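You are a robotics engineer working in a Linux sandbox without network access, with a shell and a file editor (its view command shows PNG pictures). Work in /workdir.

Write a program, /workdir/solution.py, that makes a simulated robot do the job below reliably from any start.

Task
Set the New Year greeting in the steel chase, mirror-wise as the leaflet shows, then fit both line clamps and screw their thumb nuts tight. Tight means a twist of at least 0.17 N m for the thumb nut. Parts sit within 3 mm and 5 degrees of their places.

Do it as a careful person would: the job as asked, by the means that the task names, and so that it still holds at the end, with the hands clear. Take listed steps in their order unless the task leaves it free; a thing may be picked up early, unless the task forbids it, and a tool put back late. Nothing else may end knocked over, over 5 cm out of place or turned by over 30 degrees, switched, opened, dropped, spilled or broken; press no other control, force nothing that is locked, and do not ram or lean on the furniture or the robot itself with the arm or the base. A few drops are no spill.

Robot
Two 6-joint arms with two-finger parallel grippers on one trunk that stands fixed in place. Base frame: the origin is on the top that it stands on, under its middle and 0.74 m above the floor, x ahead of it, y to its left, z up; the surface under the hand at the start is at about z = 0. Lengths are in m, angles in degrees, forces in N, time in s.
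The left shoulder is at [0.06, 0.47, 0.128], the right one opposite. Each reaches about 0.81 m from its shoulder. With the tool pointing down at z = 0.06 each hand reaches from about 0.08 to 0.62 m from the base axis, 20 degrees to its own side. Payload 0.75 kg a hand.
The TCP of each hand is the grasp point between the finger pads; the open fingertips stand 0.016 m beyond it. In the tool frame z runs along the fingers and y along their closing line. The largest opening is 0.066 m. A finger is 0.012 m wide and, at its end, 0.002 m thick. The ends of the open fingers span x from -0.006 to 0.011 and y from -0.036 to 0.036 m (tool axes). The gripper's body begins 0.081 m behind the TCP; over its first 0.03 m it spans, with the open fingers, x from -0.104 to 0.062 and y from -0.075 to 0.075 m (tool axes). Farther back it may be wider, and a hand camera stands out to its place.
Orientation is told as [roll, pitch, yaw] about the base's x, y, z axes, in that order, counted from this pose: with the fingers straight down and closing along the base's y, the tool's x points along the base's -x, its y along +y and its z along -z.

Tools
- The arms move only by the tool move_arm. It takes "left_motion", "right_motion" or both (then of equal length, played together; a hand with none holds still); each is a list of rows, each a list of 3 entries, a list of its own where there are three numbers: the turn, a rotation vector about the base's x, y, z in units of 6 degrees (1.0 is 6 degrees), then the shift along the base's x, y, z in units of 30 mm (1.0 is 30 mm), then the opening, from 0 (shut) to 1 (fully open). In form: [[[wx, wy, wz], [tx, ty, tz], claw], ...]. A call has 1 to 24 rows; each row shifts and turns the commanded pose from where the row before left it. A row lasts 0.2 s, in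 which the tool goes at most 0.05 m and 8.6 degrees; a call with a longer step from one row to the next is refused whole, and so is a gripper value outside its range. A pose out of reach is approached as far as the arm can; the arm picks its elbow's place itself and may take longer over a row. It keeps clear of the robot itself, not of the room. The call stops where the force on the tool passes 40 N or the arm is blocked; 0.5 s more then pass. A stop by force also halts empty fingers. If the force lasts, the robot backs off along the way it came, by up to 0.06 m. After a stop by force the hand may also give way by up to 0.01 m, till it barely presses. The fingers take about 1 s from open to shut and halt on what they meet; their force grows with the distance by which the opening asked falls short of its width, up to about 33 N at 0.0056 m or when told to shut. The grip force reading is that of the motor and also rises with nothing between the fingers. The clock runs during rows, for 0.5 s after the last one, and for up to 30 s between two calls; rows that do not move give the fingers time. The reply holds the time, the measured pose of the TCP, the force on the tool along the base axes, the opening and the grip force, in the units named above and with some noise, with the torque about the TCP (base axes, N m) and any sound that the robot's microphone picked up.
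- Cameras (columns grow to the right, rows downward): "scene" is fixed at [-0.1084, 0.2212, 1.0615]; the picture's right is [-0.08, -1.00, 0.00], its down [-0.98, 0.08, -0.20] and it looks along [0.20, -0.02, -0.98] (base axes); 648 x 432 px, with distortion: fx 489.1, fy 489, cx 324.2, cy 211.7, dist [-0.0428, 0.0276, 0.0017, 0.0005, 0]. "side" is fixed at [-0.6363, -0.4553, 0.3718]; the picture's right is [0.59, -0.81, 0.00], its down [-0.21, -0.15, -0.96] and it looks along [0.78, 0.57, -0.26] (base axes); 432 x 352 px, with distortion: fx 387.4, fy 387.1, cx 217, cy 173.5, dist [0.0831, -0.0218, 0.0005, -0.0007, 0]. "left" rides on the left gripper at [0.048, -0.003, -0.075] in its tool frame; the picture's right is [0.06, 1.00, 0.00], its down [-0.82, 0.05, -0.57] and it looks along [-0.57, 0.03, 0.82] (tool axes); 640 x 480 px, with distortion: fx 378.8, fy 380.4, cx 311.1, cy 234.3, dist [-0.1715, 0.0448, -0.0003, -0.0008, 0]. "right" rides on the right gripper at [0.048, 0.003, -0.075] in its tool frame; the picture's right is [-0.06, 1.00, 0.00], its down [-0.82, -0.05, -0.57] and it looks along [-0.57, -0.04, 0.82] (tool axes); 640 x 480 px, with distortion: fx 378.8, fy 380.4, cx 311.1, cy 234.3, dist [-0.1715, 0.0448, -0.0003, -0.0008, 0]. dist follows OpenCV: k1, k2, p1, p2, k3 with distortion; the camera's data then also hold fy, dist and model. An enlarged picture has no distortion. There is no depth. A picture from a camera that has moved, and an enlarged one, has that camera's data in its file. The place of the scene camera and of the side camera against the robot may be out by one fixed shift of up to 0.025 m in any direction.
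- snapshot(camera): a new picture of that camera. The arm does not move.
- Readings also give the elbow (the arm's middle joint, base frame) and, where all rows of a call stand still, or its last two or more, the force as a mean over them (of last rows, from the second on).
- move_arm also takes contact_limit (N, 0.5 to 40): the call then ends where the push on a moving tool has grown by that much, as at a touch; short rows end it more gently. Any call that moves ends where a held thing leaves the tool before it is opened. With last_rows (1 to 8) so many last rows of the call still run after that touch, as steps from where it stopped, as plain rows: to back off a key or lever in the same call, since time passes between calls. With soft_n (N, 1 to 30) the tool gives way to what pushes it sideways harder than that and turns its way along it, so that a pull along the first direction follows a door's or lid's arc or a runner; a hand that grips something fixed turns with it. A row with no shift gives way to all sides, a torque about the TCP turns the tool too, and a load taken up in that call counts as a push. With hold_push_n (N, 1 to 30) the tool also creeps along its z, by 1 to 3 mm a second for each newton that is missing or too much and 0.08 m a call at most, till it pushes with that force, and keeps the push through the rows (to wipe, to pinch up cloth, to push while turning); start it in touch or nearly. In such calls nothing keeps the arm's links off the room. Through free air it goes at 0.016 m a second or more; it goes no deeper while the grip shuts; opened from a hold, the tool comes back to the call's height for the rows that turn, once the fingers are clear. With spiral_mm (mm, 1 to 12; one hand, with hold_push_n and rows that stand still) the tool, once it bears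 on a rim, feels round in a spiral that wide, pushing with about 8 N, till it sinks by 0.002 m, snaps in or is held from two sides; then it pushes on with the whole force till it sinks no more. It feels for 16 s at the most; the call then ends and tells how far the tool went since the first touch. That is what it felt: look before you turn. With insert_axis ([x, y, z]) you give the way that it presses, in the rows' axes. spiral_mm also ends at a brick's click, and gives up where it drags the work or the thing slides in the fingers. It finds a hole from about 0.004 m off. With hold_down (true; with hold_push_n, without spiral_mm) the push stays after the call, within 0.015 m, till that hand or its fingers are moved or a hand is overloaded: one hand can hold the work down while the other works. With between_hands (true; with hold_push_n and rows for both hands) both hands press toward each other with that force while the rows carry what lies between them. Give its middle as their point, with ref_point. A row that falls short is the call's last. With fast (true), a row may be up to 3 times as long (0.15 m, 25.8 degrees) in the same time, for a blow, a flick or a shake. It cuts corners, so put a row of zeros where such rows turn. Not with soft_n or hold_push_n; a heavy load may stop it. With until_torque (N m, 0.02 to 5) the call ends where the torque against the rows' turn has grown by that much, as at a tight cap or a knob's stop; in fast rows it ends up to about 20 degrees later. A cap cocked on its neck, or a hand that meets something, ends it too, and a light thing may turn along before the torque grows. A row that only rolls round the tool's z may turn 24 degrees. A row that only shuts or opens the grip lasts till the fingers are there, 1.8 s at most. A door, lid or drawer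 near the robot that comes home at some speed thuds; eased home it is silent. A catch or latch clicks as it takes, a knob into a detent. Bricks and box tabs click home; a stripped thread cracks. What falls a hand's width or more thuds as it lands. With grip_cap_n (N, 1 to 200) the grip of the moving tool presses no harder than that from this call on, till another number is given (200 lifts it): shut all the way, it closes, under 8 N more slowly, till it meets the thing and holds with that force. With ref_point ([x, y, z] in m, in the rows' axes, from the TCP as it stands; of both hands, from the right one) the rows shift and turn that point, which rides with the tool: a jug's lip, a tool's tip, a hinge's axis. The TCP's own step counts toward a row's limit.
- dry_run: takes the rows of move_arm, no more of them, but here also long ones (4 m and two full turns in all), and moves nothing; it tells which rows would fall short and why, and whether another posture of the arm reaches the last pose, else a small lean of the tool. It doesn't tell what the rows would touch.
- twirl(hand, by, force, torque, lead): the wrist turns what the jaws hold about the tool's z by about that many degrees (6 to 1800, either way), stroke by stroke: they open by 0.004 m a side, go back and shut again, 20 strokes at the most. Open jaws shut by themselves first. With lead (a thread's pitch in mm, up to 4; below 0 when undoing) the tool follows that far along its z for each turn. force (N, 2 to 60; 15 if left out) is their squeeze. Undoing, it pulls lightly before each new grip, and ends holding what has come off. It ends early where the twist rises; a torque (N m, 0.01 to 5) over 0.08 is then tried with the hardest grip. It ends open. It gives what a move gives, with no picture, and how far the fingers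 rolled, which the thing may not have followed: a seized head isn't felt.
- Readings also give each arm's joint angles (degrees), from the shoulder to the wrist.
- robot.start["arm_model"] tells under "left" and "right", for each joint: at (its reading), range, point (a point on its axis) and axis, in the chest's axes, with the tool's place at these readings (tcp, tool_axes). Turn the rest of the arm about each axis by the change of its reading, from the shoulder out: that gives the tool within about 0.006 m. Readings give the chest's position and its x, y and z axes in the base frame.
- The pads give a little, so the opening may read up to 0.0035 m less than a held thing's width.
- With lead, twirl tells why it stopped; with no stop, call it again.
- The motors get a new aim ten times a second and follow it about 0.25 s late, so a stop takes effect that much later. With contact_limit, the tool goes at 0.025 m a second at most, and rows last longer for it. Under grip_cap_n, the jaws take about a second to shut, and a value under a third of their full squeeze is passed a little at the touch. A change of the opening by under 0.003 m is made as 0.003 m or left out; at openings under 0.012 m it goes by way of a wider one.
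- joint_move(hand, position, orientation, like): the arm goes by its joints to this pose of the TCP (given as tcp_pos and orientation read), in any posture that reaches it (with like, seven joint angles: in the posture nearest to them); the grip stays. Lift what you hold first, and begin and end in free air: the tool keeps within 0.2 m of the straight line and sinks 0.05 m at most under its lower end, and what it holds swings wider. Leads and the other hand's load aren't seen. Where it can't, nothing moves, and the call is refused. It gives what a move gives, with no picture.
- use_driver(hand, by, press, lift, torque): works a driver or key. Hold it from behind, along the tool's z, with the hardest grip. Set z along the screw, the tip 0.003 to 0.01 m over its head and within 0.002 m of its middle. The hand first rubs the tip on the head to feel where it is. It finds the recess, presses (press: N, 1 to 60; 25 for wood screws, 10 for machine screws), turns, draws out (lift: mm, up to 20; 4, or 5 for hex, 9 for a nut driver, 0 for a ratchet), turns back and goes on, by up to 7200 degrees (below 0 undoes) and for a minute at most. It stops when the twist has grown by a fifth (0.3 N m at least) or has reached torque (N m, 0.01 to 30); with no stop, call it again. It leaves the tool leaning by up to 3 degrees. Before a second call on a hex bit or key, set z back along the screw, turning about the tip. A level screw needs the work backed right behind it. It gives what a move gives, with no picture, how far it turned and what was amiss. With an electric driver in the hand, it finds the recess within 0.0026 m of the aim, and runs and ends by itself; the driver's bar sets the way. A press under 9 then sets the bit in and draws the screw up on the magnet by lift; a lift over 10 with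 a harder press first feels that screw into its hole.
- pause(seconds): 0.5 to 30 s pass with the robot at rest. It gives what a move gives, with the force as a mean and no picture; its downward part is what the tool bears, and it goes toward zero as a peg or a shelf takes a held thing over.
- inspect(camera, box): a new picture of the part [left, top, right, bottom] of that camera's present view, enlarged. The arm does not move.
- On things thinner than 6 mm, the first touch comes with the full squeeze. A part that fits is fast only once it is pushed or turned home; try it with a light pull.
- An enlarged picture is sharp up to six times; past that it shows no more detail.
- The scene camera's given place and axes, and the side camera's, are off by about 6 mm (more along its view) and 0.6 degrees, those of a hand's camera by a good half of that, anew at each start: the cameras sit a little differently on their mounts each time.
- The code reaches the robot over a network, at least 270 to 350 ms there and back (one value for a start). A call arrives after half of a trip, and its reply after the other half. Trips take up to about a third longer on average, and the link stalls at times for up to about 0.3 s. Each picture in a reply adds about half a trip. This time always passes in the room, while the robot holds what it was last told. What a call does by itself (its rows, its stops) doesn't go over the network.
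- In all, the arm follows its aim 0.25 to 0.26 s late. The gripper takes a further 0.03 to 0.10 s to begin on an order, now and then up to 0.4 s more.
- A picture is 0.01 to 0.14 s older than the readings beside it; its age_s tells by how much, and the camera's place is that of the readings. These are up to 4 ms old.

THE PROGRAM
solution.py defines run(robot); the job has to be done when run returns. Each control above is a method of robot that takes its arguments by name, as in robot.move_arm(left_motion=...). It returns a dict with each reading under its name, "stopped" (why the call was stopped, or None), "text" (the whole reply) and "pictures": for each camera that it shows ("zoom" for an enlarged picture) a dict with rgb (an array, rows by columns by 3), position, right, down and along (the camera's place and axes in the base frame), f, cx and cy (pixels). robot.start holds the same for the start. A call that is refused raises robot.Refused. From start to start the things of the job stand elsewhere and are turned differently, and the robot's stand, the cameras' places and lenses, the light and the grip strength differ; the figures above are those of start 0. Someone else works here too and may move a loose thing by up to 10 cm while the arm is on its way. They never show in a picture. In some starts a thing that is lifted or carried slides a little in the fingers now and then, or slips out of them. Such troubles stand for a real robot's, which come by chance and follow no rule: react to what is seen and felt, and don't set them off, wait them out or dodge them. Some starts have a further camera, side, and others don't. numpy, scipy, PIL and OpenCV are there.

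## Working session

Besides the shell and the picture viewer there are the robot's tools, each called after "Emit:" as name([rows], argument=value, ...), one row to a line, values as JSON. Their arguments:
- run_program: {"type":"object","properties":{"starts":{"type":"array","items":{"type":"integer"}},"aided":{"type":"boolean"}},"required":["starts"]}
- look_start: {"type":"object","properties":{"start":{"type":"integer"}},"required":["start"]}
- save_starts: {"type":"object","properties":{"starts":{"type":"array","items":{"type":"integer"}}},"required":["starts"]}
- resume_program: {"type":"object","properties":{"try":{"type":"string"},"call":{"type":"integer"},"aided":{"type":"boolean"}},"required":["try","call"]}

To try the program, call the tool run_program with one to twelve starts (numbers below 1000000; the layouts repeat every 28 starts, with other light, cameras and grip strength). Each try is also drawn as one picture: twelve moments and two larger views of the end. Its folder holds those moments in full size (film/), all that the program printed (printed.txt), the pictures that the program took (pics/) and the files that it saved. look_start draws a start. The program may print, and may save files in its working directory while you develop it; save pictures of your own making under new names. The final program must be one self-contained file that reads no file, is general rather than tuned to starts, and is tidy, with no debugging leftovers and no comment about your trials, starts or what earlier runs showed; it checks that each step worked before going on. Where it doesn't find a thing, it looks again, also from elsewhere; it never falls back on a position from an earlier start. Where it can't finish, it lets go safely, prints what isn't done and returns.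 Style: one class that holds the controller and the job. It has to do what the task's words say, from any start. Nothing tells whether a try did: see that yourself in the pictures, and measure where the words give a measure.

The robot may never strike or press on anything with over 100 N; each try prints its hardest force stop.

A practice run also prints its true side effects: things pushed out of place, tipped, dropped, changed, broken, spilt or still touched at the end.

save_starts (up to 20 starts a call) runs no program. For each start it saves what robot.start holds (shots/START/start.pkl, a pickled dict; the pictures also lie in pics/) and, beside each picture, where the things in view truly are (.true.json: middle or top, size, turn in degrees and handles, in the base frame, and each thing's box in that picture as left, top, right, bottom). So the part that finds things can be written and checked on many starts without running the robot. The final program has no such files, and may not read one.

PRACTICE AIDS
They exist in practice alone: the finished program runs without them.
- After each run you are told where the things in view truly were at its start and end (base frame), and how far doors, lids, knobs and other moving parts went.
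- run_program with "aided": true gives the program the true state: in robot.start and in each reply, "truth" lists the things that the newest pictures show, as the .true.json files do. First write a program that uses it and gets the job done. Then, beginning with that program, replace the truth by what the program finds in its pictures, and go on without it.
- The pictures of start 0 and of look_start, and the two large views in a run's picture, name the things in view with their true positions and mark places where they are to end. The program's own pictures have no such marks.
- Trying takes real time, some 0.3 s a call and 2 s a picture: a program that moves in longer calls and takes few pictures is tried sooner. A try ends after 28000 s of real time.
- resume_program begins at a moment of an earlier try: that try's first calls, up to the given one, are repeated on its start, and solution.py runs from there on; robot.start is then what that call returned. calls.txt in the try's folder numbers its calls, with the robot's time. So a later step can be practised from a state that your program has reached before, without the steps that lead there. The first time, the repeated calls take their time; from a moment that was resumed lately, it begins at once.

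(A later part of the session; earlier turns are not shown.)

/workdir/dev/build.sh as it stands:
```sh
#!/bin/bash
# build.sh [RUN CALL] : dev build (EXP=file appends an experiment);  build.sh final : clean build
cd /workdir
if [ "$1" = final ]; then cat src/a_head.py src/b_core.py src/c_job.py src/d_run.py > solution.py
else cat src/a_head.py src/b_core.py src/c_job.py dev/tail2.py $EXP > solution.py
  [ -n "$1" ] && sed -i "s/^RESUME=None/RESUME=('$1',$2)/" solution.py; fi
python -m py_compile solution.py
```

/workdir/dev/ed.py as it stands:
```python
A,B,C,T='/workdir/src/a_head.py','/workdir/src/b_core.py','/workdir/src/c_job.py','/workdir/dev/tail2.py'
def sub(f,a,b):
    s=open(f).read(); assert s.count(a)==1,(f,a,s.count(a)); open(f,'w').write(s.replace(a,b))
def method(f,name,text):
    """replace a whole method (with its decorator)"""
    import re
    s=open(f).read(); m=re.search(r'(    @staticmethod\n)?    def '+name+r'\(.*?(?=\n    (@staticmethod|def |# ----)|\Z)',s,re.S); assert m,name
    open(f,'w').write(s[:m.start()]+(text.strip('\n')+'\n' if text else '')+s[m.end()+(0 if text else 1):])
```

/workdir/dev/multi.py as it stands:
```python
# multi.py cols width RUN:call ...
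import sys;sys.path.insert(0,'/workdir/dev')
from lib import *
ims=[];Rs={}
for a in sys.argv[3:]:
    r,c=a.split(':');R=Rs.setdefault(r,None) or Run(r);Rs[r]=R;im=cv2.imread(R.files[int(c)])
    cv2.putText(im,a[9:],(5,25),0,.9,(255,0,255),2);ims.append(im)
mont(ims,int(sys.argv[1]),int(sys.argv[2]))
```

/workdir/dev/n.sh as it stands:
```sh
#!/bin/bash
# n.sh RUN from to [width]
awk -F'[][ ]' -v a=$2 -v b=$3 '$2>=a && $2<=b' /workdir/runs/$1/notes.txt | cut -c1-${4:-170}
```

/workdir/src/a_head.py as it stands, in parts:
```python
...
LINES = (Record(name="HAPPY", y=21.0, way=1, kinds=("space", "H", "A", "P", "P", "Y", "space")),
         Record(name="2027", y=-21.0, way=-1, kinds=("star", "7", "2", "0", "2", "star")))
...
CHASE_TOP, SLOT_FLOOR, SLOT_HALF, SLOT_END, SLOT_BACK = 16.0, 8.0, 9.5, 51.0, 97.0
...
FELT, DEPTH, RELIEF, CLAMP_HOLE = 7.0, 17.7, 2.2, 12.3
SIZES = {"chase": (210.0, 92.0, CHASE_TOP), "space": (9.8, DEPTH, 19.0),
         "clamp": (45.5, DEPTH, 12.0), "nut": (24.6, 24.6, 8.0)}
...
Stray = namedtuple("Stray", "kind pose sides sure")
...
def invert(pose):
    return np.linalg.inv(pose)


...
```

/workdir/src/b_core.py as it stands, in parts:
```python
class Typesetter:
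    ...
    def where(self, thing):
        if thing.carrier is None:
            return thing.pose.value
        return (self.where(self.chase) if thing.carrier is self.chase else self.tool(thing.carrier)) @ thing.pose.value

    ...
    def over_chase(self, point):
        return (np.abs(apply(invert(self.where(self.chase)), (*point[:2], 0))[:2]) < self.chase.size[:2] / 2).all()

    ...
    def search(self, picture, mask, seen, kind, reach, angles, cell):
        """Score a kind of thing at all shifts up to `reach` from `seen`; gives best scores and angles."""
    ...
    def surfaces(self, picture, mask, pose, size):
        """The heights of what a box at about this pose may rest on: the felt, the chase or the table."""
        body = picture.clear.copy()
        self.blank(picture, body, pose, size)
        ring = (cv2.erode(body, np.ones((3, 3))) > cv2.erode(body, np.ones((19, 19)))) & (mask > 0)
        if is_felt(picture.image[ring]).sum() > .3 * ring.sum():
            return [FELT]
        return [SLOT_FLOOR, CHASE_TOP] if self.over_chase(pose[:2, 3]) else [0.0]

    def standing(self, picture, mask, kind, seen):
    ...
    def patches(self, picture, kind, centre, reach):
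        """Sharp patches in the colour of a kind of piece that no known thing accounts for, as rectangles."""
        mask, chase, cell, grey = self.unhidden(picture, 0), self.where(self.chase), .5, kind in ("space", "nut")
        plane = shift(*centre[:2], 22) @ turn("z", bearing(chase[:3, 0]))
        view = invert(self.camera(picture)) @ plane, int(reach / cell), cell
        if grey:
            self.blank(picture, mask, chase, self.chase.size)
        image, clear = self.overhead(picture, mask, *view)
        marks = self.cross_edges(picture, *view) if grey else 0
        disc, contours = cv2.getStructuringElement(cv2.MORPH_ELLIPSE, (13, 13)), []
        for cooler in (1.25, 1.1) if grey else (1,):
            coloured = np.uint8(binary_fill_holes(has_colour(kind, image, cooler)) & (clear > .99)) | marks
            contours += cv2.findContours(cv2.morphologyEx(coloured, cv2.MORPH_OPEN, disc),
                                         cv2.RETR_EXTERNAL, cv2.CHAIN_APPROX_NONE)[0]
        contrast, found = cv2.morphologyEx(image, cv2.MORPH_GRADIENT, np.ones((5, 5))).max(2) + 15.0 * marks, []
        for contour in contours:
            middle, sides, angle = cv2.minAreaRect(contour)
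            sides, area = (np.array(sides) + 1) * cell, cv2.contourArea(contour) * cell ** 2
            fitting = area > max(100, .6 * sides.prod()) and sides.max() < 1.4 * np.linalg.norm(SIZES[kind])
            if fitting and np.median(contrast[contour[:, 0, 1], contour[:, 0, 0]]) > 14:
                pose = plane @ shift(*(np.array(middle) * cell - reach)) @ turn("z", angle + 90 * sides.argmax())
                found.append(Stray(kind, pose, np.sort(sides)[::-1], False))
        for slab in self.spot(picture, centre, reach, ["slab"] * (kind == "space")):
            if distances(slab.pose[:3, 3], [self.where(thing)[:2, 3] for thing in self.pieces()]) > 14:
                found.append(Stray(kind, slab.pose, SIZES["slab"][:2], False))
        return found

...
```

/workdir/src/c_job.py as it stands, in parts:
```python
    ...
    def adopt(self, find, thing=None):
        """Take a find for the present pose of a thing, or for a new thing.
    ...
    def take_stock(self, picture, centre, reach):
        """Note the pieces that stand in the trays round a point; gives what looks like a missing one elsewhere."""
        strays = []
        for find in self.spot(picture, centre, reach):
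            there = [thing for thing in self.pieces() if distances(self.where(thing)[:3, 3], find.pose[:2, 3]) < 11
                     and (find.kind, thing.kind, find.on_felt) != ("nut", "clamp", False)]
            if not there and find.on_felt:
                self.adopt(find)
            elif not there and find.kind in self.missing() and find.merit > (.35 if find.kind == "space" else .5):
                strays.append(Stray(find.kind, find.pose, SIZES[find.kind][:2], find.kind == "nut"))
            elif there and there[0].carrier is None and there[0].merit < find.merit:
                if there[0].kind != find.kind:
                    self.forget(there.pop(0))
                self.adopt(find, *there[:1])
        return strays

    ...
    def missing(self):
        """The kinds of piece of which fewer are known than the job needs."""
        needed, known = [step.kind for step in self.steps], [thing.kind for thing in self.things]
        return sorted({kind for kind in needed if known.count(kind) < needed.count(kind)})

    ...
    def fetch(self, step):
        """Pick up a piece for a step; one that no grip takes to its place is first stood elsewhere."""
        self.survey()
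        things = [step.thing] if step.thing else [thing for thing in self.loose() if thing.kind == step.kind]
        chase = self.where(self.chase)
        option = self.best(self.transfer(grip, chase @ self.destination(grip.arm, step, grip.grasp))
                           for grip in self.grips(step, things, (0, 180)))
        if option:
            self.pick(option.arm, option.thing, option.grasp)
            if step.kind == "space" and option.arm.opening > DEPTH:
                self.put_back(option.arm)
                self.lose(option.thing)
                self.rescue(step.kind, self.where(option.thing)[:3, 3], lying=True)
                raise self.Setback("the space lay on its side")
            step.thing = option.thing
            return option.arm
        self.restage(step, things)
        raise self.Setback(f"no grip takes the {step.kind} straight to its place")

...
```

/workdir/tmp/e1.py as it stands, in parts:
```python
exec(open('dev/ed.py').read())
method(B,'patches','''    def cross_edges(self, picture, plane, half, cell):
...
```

View /workdir/tmp/m.png

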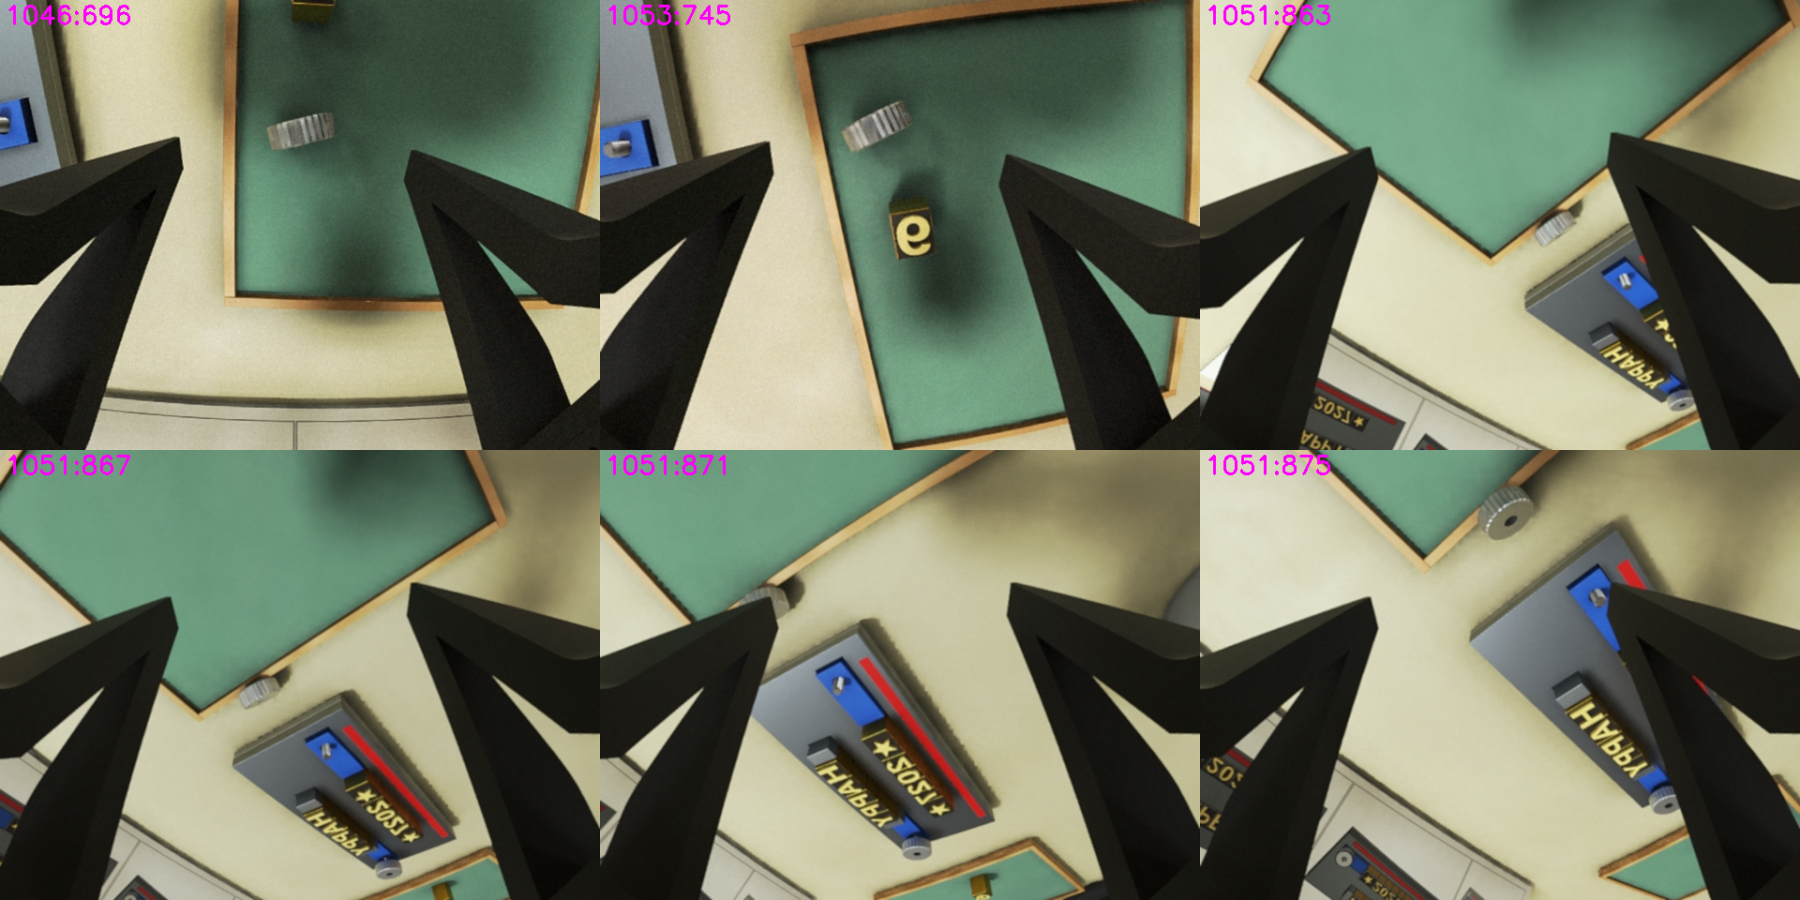

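```bash
cd /workdir; cp -r src tmp/src_v10; python - <<'E'
exec(open('dev/ed.py').read())
sub(C,'''            if not there and find.on_felt:
                self.adopt(find)
''','''            if not there and find.kind == "space" and "space" not in self.missing():
                continue  # a nut that stands on its rim looks the same
            if not there and find.on_felt:
                self.adopt(find)
''')
E
dev/n.sh 043_start1118 330 520 150 | grep -E "DROP|LUMP|plan|SETBACK|STEP|picked|sunk|PLACED|REVIEW|STOP" | head -50
```

```text
[335 497s]  LUMP Y [ 394.9 -140.9] none true Y [ 398. -152.   19.] tilt 0
[336 497s]  plan right Y cost 3.0 head -0 tilt -24 [ 390.8 -150.8]
[345 512s]   picked [-0.  0. -1.] op 17.0 N 32.6
[354 532s] STOP stopped in row 2 (right hand): it sank and bears again, or is held from two sides; the com
[354 532s]   sunk/2 [-32.3  21.    8.8  -0.3  -2.1  -0.6] err [0. 0. 0.] F [ 6.3 -5.1  1.5] op 17.0
[359 538s]   PLACED Y [ 1.1 -0.   0.   0.1  0.  -0.2] chase [362.7  65.2  95.3]
[359 538s] STEP 6 space
[360 538s]  plan right space cost 3.8 head -0 tilt -16 [ 486.6 -117. ]
[369 550s]   picked [-1.4  0.  -3.6] op 16.8 N 33.4
[374 556s] DROP space [-120.   -43.7]
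[376 559s] SETBACK the space slipped out
[376 559s] STEP 6 space
[384 572s]  LUMP space [406.6 -68. ] [411.2 -61.    0.   34.7] [19.  17.7] true space [414. -63.   5.] tilt 90
[385 572s]  plan right lump cost 3.0 head 90 tilt 0 [409.2 -58.1] -> [ 393.2 -149.7    7. ] J [ -0.  74. -75.] [ 0. 63. -0.]
[392 590s]   picked [-0.5  0.  -3. ] op 16.8 N 33.1
[403 606s]  LUMP space [ 393.2 -149.7] [ 393.5 -149.     7.  -136. ] [19.  18.1] true space [ 398. -150.   12.] tilt 90
[404 606s]  plan right lump cost 6.1 head 180 tilt 30 [ 401.2 -141.6] -> [ 403.1 -151.8   16. ] J [ -0. 109.  -0.] [-54.  53. 112.]
[410 619s]   picked [ 0.4  0.  -0.9] op 16.8 N 32.5
[422 640s]  LUMP space [ 403.1 -151.8] [ 394.6 -150.2    7.  -104.9] [18.9 10.9] true space [ 399. -152.   17.] tilt 180
[423 640s]  plan right lump cost 2.5 head 180 tilt -43 [ 392.5 -157.8] -> [ 400.8 -156.4   16.3] J [  75.   29. -108.] [-37.  73. -61.]
[429 653s]   picked [-1.6  0.  -1.3] op 8.8 N 33.1
[445 675s]  LUMP space [ 400.8 -156.4] none true space [ 398. -150.   16.] tilt 90
[446 675s]  plan right space cost 2.4 head -0 tilt -16 [ 390.8 -151.6]
[455 689s]   picked [ 0.2  0.  -0.2] op 17.7 N 33.1
[466 711s] SETBACK the space does not go in
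[466 711s]   sunk/4 [-44.7  35.9  46.6  -0.3  -0.3  -0.9] err [-0.3  3.4 -2.6] F [ 12.3 -10.   -0.9] op 17.7
[466 711s] STEP 6 space
[476 737s] SETBACK the space does not go in
[476 737s]   sunk/4 [-42.8  33.2  54.1  -1.7  -0.9  -0.7] err [0.8 2.5 4.7] F [-8.4  7.7 -4.1] op 17.7
[476 737s] STEP 6 space
[486 757s] SETBACK the space does not go in
[486 757s]   sunk/4 [-42.2  32.9  48.1  -0.3  -0.4  -0.2] err [ 1.2  0.3 -1.3] F [ 1.9 -1.4 -1.4] op 17.7
[486 757s] STEP 6 space
[493 766s]  REVIEW Y
[500 776s]   PLACED Y [-4.  -0.   0.3  0.1 -0.1 -0.1] chase [362.7  65.5  95.3]
[500 776s] SETBACK the space needs a new grip
[501 778s] STEP 6 space
[505 784s]  plan right space cost 6.6 head -0 tilt -16 [ 389.8 -153.1]
[513 795s]   picked [ 0.1  0.  -0.2] op 17.7 N 32.5
```

```bash
cd /workdir; python - <<'E'
import glob,re,collections,numpy as np
for d in sorted(glob.glob('runs/04[123]_*')+glob.glob('runs/039_*')):
    k=None;T=collections.defaultdict(list);S=[]
    for l in open(d+'/notes.txt'):
        m=re.search(r'plan (\w+) (\w+) cost',l)
        if m: a,k=m[1],m[2]
        m=re.search(r'picked .* op ([\d.]+) N ([\d.]+)',l)
        if m and k=='space': S.append(a[0]+m[1]);N=m[2]
        elif m and k not in('lump','nut','clamp'): T[a[0]].append(float(m[1]))
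    print(d[5:],N,' '.join(f'{a}:{min(v)}-{np.median(v):.1f}-{max(v)}' for a,v in T.items()),'|',' '.join(S))
E
python dev/multi.py 3 600 043_start1118:445 043_start1118:461 043_start1118:500 2>&1 | tail -1
```

```text
039_start1024 32.1 l:16.9-16.9-17.2 r:16.7-16.9-17.2 | r16.7 r17.8 r16.7 r16.7 l16.7
039_start1025 33.4 l:16.8-16.8-17.2 r:16.8-16.8-17.2 | r16.8 r16.8 l16.8
039_start1026 28.2 l:16.8-17.1-17.1 r:16.8-16.8-17.1 | r16.8 r16.8 l16.8 l16.8
039_start1027 32.6 l:16.9-16.9-17.1 r:16.8-16.9-17.1 | l16.8 r16.8 r16.8
039_start1028 27.9 l:16.8-17.0-17.0 r:16.8-16.8-17.0 | l16.8 l16.8 l16.8 l16.8
039_start1029 33.1 l:16.8-16.8-17.1 r:16.8-16.8-17.1 | r16.8 l16.8 l16.8
039_start1030 32.6 l:16.9-16.9-17.1 r:16.8-16.9-17.1 | r16.8 l16.8 l16.8
039_start1031 32.4 l:16.9-16.9-17.2 r:16.9-16.9-17.2 | r16.9 r16.9 l16.9
039_start1032 26.6 l:17.0-17.0-17.2 r:16.9-17.0-17.2 | r16.9 l16.9
039_start1033 20.9 l:17.0-17.0-17.4 r:17.0-17.0-17.4 | r17.0 l17.0 l17.0
039_start1034 29.0 r:17.0-17.0-17.1 l:17.0-17.0-17.1 | l17.0 l17.0 r17.0 r17.0
039_start1035 23.1 l:17.1-17.1-17.1 r:17.1-17.1-17.1 | r17.1 l17.1
041_start1034 29.1 r:17.0-17.0-17.1 l:17.0-17.0-17.1 | l17.0 r17.0
041_start1036 33.3 l:16.8-16.8-17.2 r:16.8-16.8-17.2 | r16.8 l16.8
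041_start1037 25.1 l:16.9-17.0-17.2 r:16.9-16.9-17.2 | r16.9 l16.9
041_start1038 22.5 l:17.0-17.0-17.2 r:17.0-17.0-17.2 | r17.0 l17.0
041_start1039 32.8 l:16.9-16.9-17.1 r:16.7-16.9-17.1 | l16.7 r16.7
041_start1040 31.6 l:17.0-17.0-17.1 r:16.8-16.9-17.0 | l16.8 r17.0
041_start1041 33.4 l:16.9-16.9-17.1 r:16.7-16.9-17.1 | r16.7 l16.7
041_start1042 33.4 l:16.8-16.8-17.2 r:16.8-16.8-17.2 | l16.8 r16.8
041_start1043 32.9 l:16.9-16.9-17.2 r:16.7-16.9-17.2 | r16.7 l16.7
041_start1044 32.8 l:17.0-17.0-17.1 r:16.8-17.0-17.1 | l16.8 r16.8
041_start1062 31.1 r:16.9-16.9-17.2 l:16.9-16.9-17.2 | l16.9 r16.9
041_start1090 33.2 r:17.0-17.0-17.0 l:16.7-17.0-17.0 | l16.7 r16.7
042_start1045 32.5  | l16.8
042_start1046 32.7 l:16.9-16.9-17.2 r:16.9-16.9-17.2 | r16.9 l16.9 l16.9
042_start1047 33.1 l:17.0-17.0-17.0 r:16.6-17.0-17.0 | r16.6 l16.6
042_start1048 33.1 l:15.3-16.9-17.2 r:16.9-16.9-17.2 | l16.9 l16.9 r16.9
042_start1049 32.6 l:16.9-16.9-17.1 r:16.7-16.9-17.1 | r16.7 r16.7 l16.7
042_start1068 27.5 l:17.0-17.0-17.0 r:17.0-17.0-17.0 | l17.0 r17.0
042_start1118 33.3 r:17.0-17.0-17.0 l:17.0-17.0-17.0 | l16.8 r16.8
042_start1146 33.1 r:17.0-17.0-17.0 l:16.8-17.0-17.0 | l16.8 l16.8 r16.8 r16.8
043_start1045 33.0 l:16.9-16.9-17.1 r:16.8-16.9-17.1 | l16.8 l16.8 r16.8 l16.8
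043_start1046 32.7 l:16.9-16.9-17.2 r:16.9-16.9-17.2 | r16.9 r16.9 l16.9 l16.9
043_start1048 32.5 l:16.9-16.9-17.2 r:16.9-16.9-17.2 | l16.9 l16.9 r16.9 r16.9
043_start1050 31.3 l:16.9-16.9-16.9 r:16.9-16.9-16.9 | r16.9 r16.9 l16.9
043_start1051 24.4 l:17.2-17.2-17.2 r:17.2-17.2-17.2 | r17.2 r17.2 l17.2 l17.2
043_start1052 25.1 l:16.9-17.1-17.3 r:16.9-16.9-17.3 | r16.9 r16.9 l16.9 l16.9
043_start1053 32.9 l:16.9-16.9-17.0 r:16.8-16.9-17.0 | r16.8 r17.8 r16.8 l16.8 l16.8
043_start1118 32.9 r:17.0-17.0-17.0 l:17.0-17.0-17.0 | l16.8 l16.8 r16.8 r17.7 r17.7 r17.7
```

```bash
cd /workdir; python - <<'E'
exec(open('dev/ed.py').read())
sub(C,'option.arm.opening > DEPTH:','option.arm.opening > DEPTH - .25:')
E
dev/n.sh 043_start1050 60 640 150 | grep -E "DROP|LUMP|plan .* lump|SETBACK|arrive|STOP st.*force" | tail -42; cat dev/show.py | head -20
```

```text
[75 116s]   arrive [-0.3 -0.1  0.3] calls 1
[82 124s] DROP space [119.9  11.7]
[84 127s] SETBACK the space slipped out
[92 140s]  LUMP space [ 199.4 -114.5] [ 198.7 -114.4    0.   -10.1] [19.2 11. ] true space [ 199. -116.    9.] tilt 90
[93 140s]  plan right lump cost 3.0 head 94 tilt 0 [ 199.1 -111. ] -> [ 150.1 -188.8    7. ] J [ -0.  53. -15.] [-0. 49. -4.]
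[98 151s]   arrive [ 0.3 -0.1 -2.6] calls 1
[110 169s]  LUMP space [ 150.1 -188.8] [ 150.4 -188.3    7.   -15.5] [20.2 11.9] true space [ 150. -189.   16.] tilt 90
[111 169s]  plan right lump cost 1.9 head -0 tilt 35 [ 161.6 -191.5] -> [ 159.1 -186.1   16.9] J [35. 64. 43.] [-62.  52. 134.]
[116 179s]   arrive [-0.2 -1.  -0.1] calls 1
[128 198s]  LUMP space [ 159.1 -186.1] none true space [ 152. -192.   17.] tilt 0
[136 211s]   arrive [ 1.2 -0.6  0.3] calls 1
[161 246s]   arrive [ 0.4 -0.1  0.5] calls 1
[184 276s]   arrive [-0.7  0.5 -0.8] calls 1
[208 311s]   arrive [-0.5 -0.4  0.6] calls 1
[232 345s]   arrive [-0.6  0.4 -0.3] calls 1
[255 374s]   arrive [ 0.6 -1.5  0.7] calls 1
[268 407s] SETBACK the Y does not go in
[288 431s]   arrive [ 0.3 -0.3 -1. ] calls 1
[295 439s] DROP space [-120.2   -9.3]
[297 441s] SETBACK the space slipped out
[305 453s]  LUMP space [177.1  96.1] none true space [175. 102.  21.] tilt 90
[366 532s]  LUMP space [-7.1 20.4] none true P [191.   0.  20.] tilt 0
[482 750s]  LUMP space [-12.  -51.3] none true 7 [  52. -210.   19.] tilt 0
[513 807s]  LUMP space [364.7  27.2] [379.1  38.3   0.  -96.7] [24.  15.5] true Y [195.  30.  20.] tilt 0
[514 807s]  plan left lump cost 5.7 head -90 tilt 15 [371.8  39.2] -> [244.7 202.5   7. ] J [ -14.   57. -121.] [-0. 68. -0.]
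[521 820s]   arrive [-0.6 -0.5  0.6] calls 3
[522 822s] SETBACK the fingers did not take the lump squarely
# show.py RUN cols width call[:kind] ... : pictures with fitted outlines, optionally cropped round the kind
import sys;sys.path.insert(0,'/workdir/dev')
from lib import *
R=Run(sys.argv[1]);ims=[]
for a in sys.argv[4:]:
    c,_,k=a.partition(':');c=int(c);p=R.pic(c);im=cv2.imread(R.files[c]);S=1;o=np.zeros(2)
    fs=[f for f in R.fits if f['call']==c and f['kind'] not in('camera','fingers')]
    if k:
        f=[f for f in fs if f['kind']==k.rstrip('-')][-1];px=project(p,apply(f['seen'],[(0,0,SIZES[f['kind']][2])]))[0]
        o=np.clip(px-(107,80),0,(640-214,480-160)).astype(int);S=3
        im=cv2.resize(im[o[1]:o[1]+160,o[0]:o[0]+214],None,fx=3,fy=3,interpolation=cv2.INTER_CUBIC)
    if not k.endswith('-'):
      for f in fs:
        for x in (project(p,apply(f['seen'],shape_of(f['kind']).points))-o+.5)*S-.5:
            if abs(x).max()<3000: cv2.circle(im,tuple(np.round(x).astype(int)),1,(0,0,255) if f['kind']!='chase' else (0,255,255),-1)
    cv2.putText(im,a,(5,20),0,.7,(255,0,255),2);ims.append(im)
mont(ims,int(sys.argv[2]),int(sys.argv[3]))
```

```bash
cd /workdir; dev/n.sh 043_start1050 256 340 170 | grep -v "OK sh" | head -32; python dev/multi.py 3 600 043_start1050:301 043_start1050:305 043_start1050:513
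```

```text
[257 376s]   picked [-1.1  0.  -2.1] op 16.9 N 30.3
[264 385s]   above [-36.6  20.8  19.9   0.2   0.2  -0. ] err [-0.2 -0.2 -0.1] F [1.3 0.4 2.9] op 16.9
[266 404s] TEXT ['the left tool went since the first touch: [-0.0001, 0.0025, 0.0]']
[268 407s] SETBACK the Y does not go in
[268 407s]   sunk/4 [-37.5  19.5  55.9   0.5  -1.5   0.8] err [ 1.  -1.6  6.1] F [-9.3 -6.3 -1.7] op 16.9
[268 407s] STEP 5 Y
[274 413s]   above [-36.1  20.9  19.7  -0.1   0.    0.1] err [ 0.2 -0.1 -0.3] F [1.4 1.2 3.3] op 16.9
[275 415s]   sunk/1 [-36.5  21.1  10.3  -0.    0.   -0. ] err [-0.2  0.1 -0.2] F [1.  0.4 3. ] op 16.9
[277 418s]   release [-30.2  21.6   7.6   0.1   0.1  -0.1] err [-0.3  0.6 -0.4] F [-11.   -4.9   0.9] op 16.9
[280 420s]   PLACED Y [ 0.6  0.4 -0.  -0.1 -0.  -0.1] chase [168.6   3.8 -96.7]
[280 420s] STEP 6 space
[281 420s]  plan left space cost 0.0 head -0 tilt 0 [146.4 216.7]
[285 426s]    spot [146.5 217.1] 16 space:0.38@146,217,7/82
[288 431s]   arrive [ 0.3 -0.3 -1. ] calls 1
[290 432s]   picked [-0.2  0.   0.7] op 16.9 N 31.3
[295 439s] DROP space [-120.2   -9.3]
[297 441s] SETBACK the space slipped out
[297 441s] STEP 6 space
[301 444s]    spot [160. 160.] 90 6:0.78@196,210,7/-100
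[301 444s]    spot [160. 160.] 105 slab:0.82@177,96,8/97
[305 453s]    spot [177.1  96.1] 30 
[305 453s]  LUMP space [177.1  96.1] none true space [175. 102.  21.] tilt 90
[310 461s]    spot [111.2 132.5] 90 6:0.84@196,210,7/-99
[310 461s]    spot [111.2 132.5] 105 slab:0.76@179,97,8/97
[314 468s]    spot [208.  88.] 90 P:0.84@192,15,8/-96 P:0.81@190,1,8/-95 Y:0.77@194,31,8/-97
[314 468s]    spot [208.  88.] 105 slab:0.85@174,104,16/97
[318 475s]    spot [224. 164.] 90 6:0.84@195,210,7/-99
[322 482s]    spot [142.7 257.3] 90 2:0.83@154,268,7/-99 6:0.80@197,209,7/-96
[326 490s]    spot [102.9 245.7] 90 2:0.85@153,268,7/-98
[330 498s]    spot [190. 270.] 90 2:0.84@154,268,7/-99 6:0.80@196,209,7/-95 star:0.80@211,313,7/-98
[334 506s]    spot [160.  60.] 90 P:0.82@190,1,8/-97 P:0.81@192,16,8/-96 H:0.76@186,-32,8/83 Y:0.75@194,32,8/-97 A:0.70@188,-15,8/-95
[334 506s]    spot [160.  60.] 105 slab:0.67@175,102,8/97
```

View /workdir/tmp/m.png

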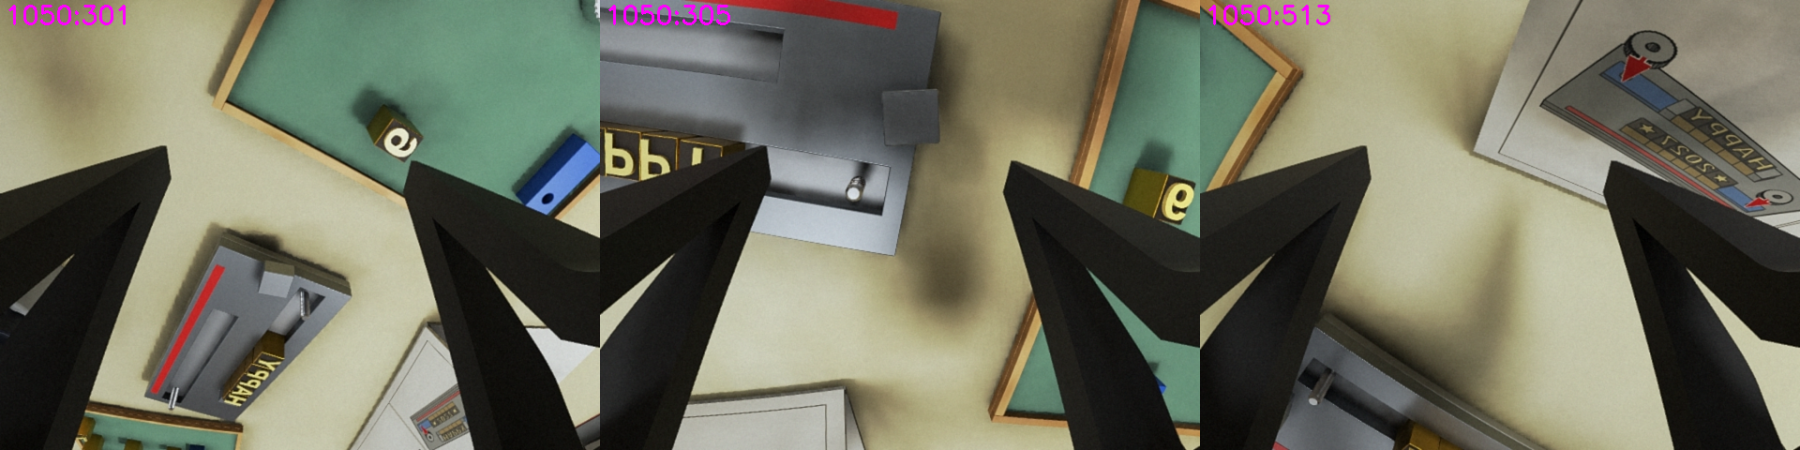

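```bash
cd /workdir; python - <<'E'
import glob,re,pickle,numpy as np
tp,fp=[],[]
for d in sorted(glob.glob('runs/04[123]_*')+glob.glob('runs/03[5-9]_*')+glob.glob('runs/040_*')):
    try: L=pickle.load(open(d+'/log.pkl','rb'))
    except Exception: continue
    for l in open(d+'/notes.txt'):
        for m in re.finditer(r'slab:([\d.]+)@(-?\d+),(-?\d+),(-?\d+)',l):
            c=int(l[1:].split()[0]);T=L.get('truths',{}).get(c) or []
            p=np.array([float(m[2]),float(m[3])])
            near=[(np.linalg.norm(np.array(t['centre'][:2])*1e3-p),t['name']) for t in T if 'blank' in t['name']]
            (tp if near and min(near)[0]<12 else fp).append((float(m[1]),d[5:],c,p.tolist(),int(m[4])))
print('true',sorted(t[0] for t in tp));print('false',len(fp));[print(f) for f in sorted(fp)[::-1][:14]]
E
```

```text
true [0.37, 0.49, 0.52, 0.53, 0.54, 0.56, 0.6, 0.61, 0.62, 0.64, 0.65, 0.67, 0.68, 0.68, 0.68, 0.69, 0.7, 0.71, 0.71, 0.72, 0.72, 0.73, 0.73, 0.73, 0.73, 0.73, 0.75, 0.75, 0.76, 0.76, 0.76, 0.77, 0.77, 0.77, 0.77, 0.77, 0.77, 0.77, 0.79, 0.79, 0.79, 0.79, 0.79, 0.81, 0.82, 0.82, 0.82, 0.84, 0.85, 0.85, 0.85, 0.86, 0.86, 0.87, 0.87, 0.88, 0.88, 0.89, 0.9, 0.9, 0.9, 0.91, 0.92]
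false 91
(0.76, '042_start1045', 158, [328.0, 371.0], 7)
(0.7, '042_start1045', 1110, [228.0, 323.0], 7)
(0.69, '042_start1045', 489, [228.0, 323.0], 7)
(0.67, '042_start1118', 1434, [165.0, -115.0], 0)
(0.67, '042_start1045', 736, [542.0, 304.0], 0)
(0.65, '042_start1045', 1151, [329.0, 374.0], 7)
(0.63, '042_start1045', 150, [280.0, 270.0], 7)
(0.63, '042_start1045', 105, [282.0, 273.0], 7)
(0.62, '042_start1118', 1627, [411.0, -36.0], 0)
(0.62, '042_start1118', 1448, [147.0, -136.0], 0)
(0.62, '042_start1045', 530, [328.0, 375.0], 7)
(0.61, '042_start1045', 769, [282.0, 272.0], 7)
(0.61, '042_start1045', 590, [146.0, -193.0], 7)
(0.61, '042_start1045', 146, [279.0, 267.0], 7)
```

```bash
cd /workdir; python - <<'E'
exec(open('dev/ed.py').read())
sub(B,'''        return [SLOT_FLOOR, CHASE_TOP] if self.over_chase(pose[:2, 3]) else [0.0]
''','''        if not self.over_chase(pose[:2, 3]):
            return [0.0]
        across = (invert(self.where(self.chase)) @ pose)[1, 3]
        return [CHASE_TOP] + [SLOT_FLOOR for line in LINES if abs(across - line.y) < SLOT_HALF]
''')
sub(B,'''                found.append(Stray(kind, slab.pose, SIZES["slab"][:2], False))''','''                found.append(Stray(kind, slab.pose, SIZES["slab"][:2], slab.merit > .75 and not slab.on_felt))''')
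E
dev/build.sh
```

```text
(no output)
```

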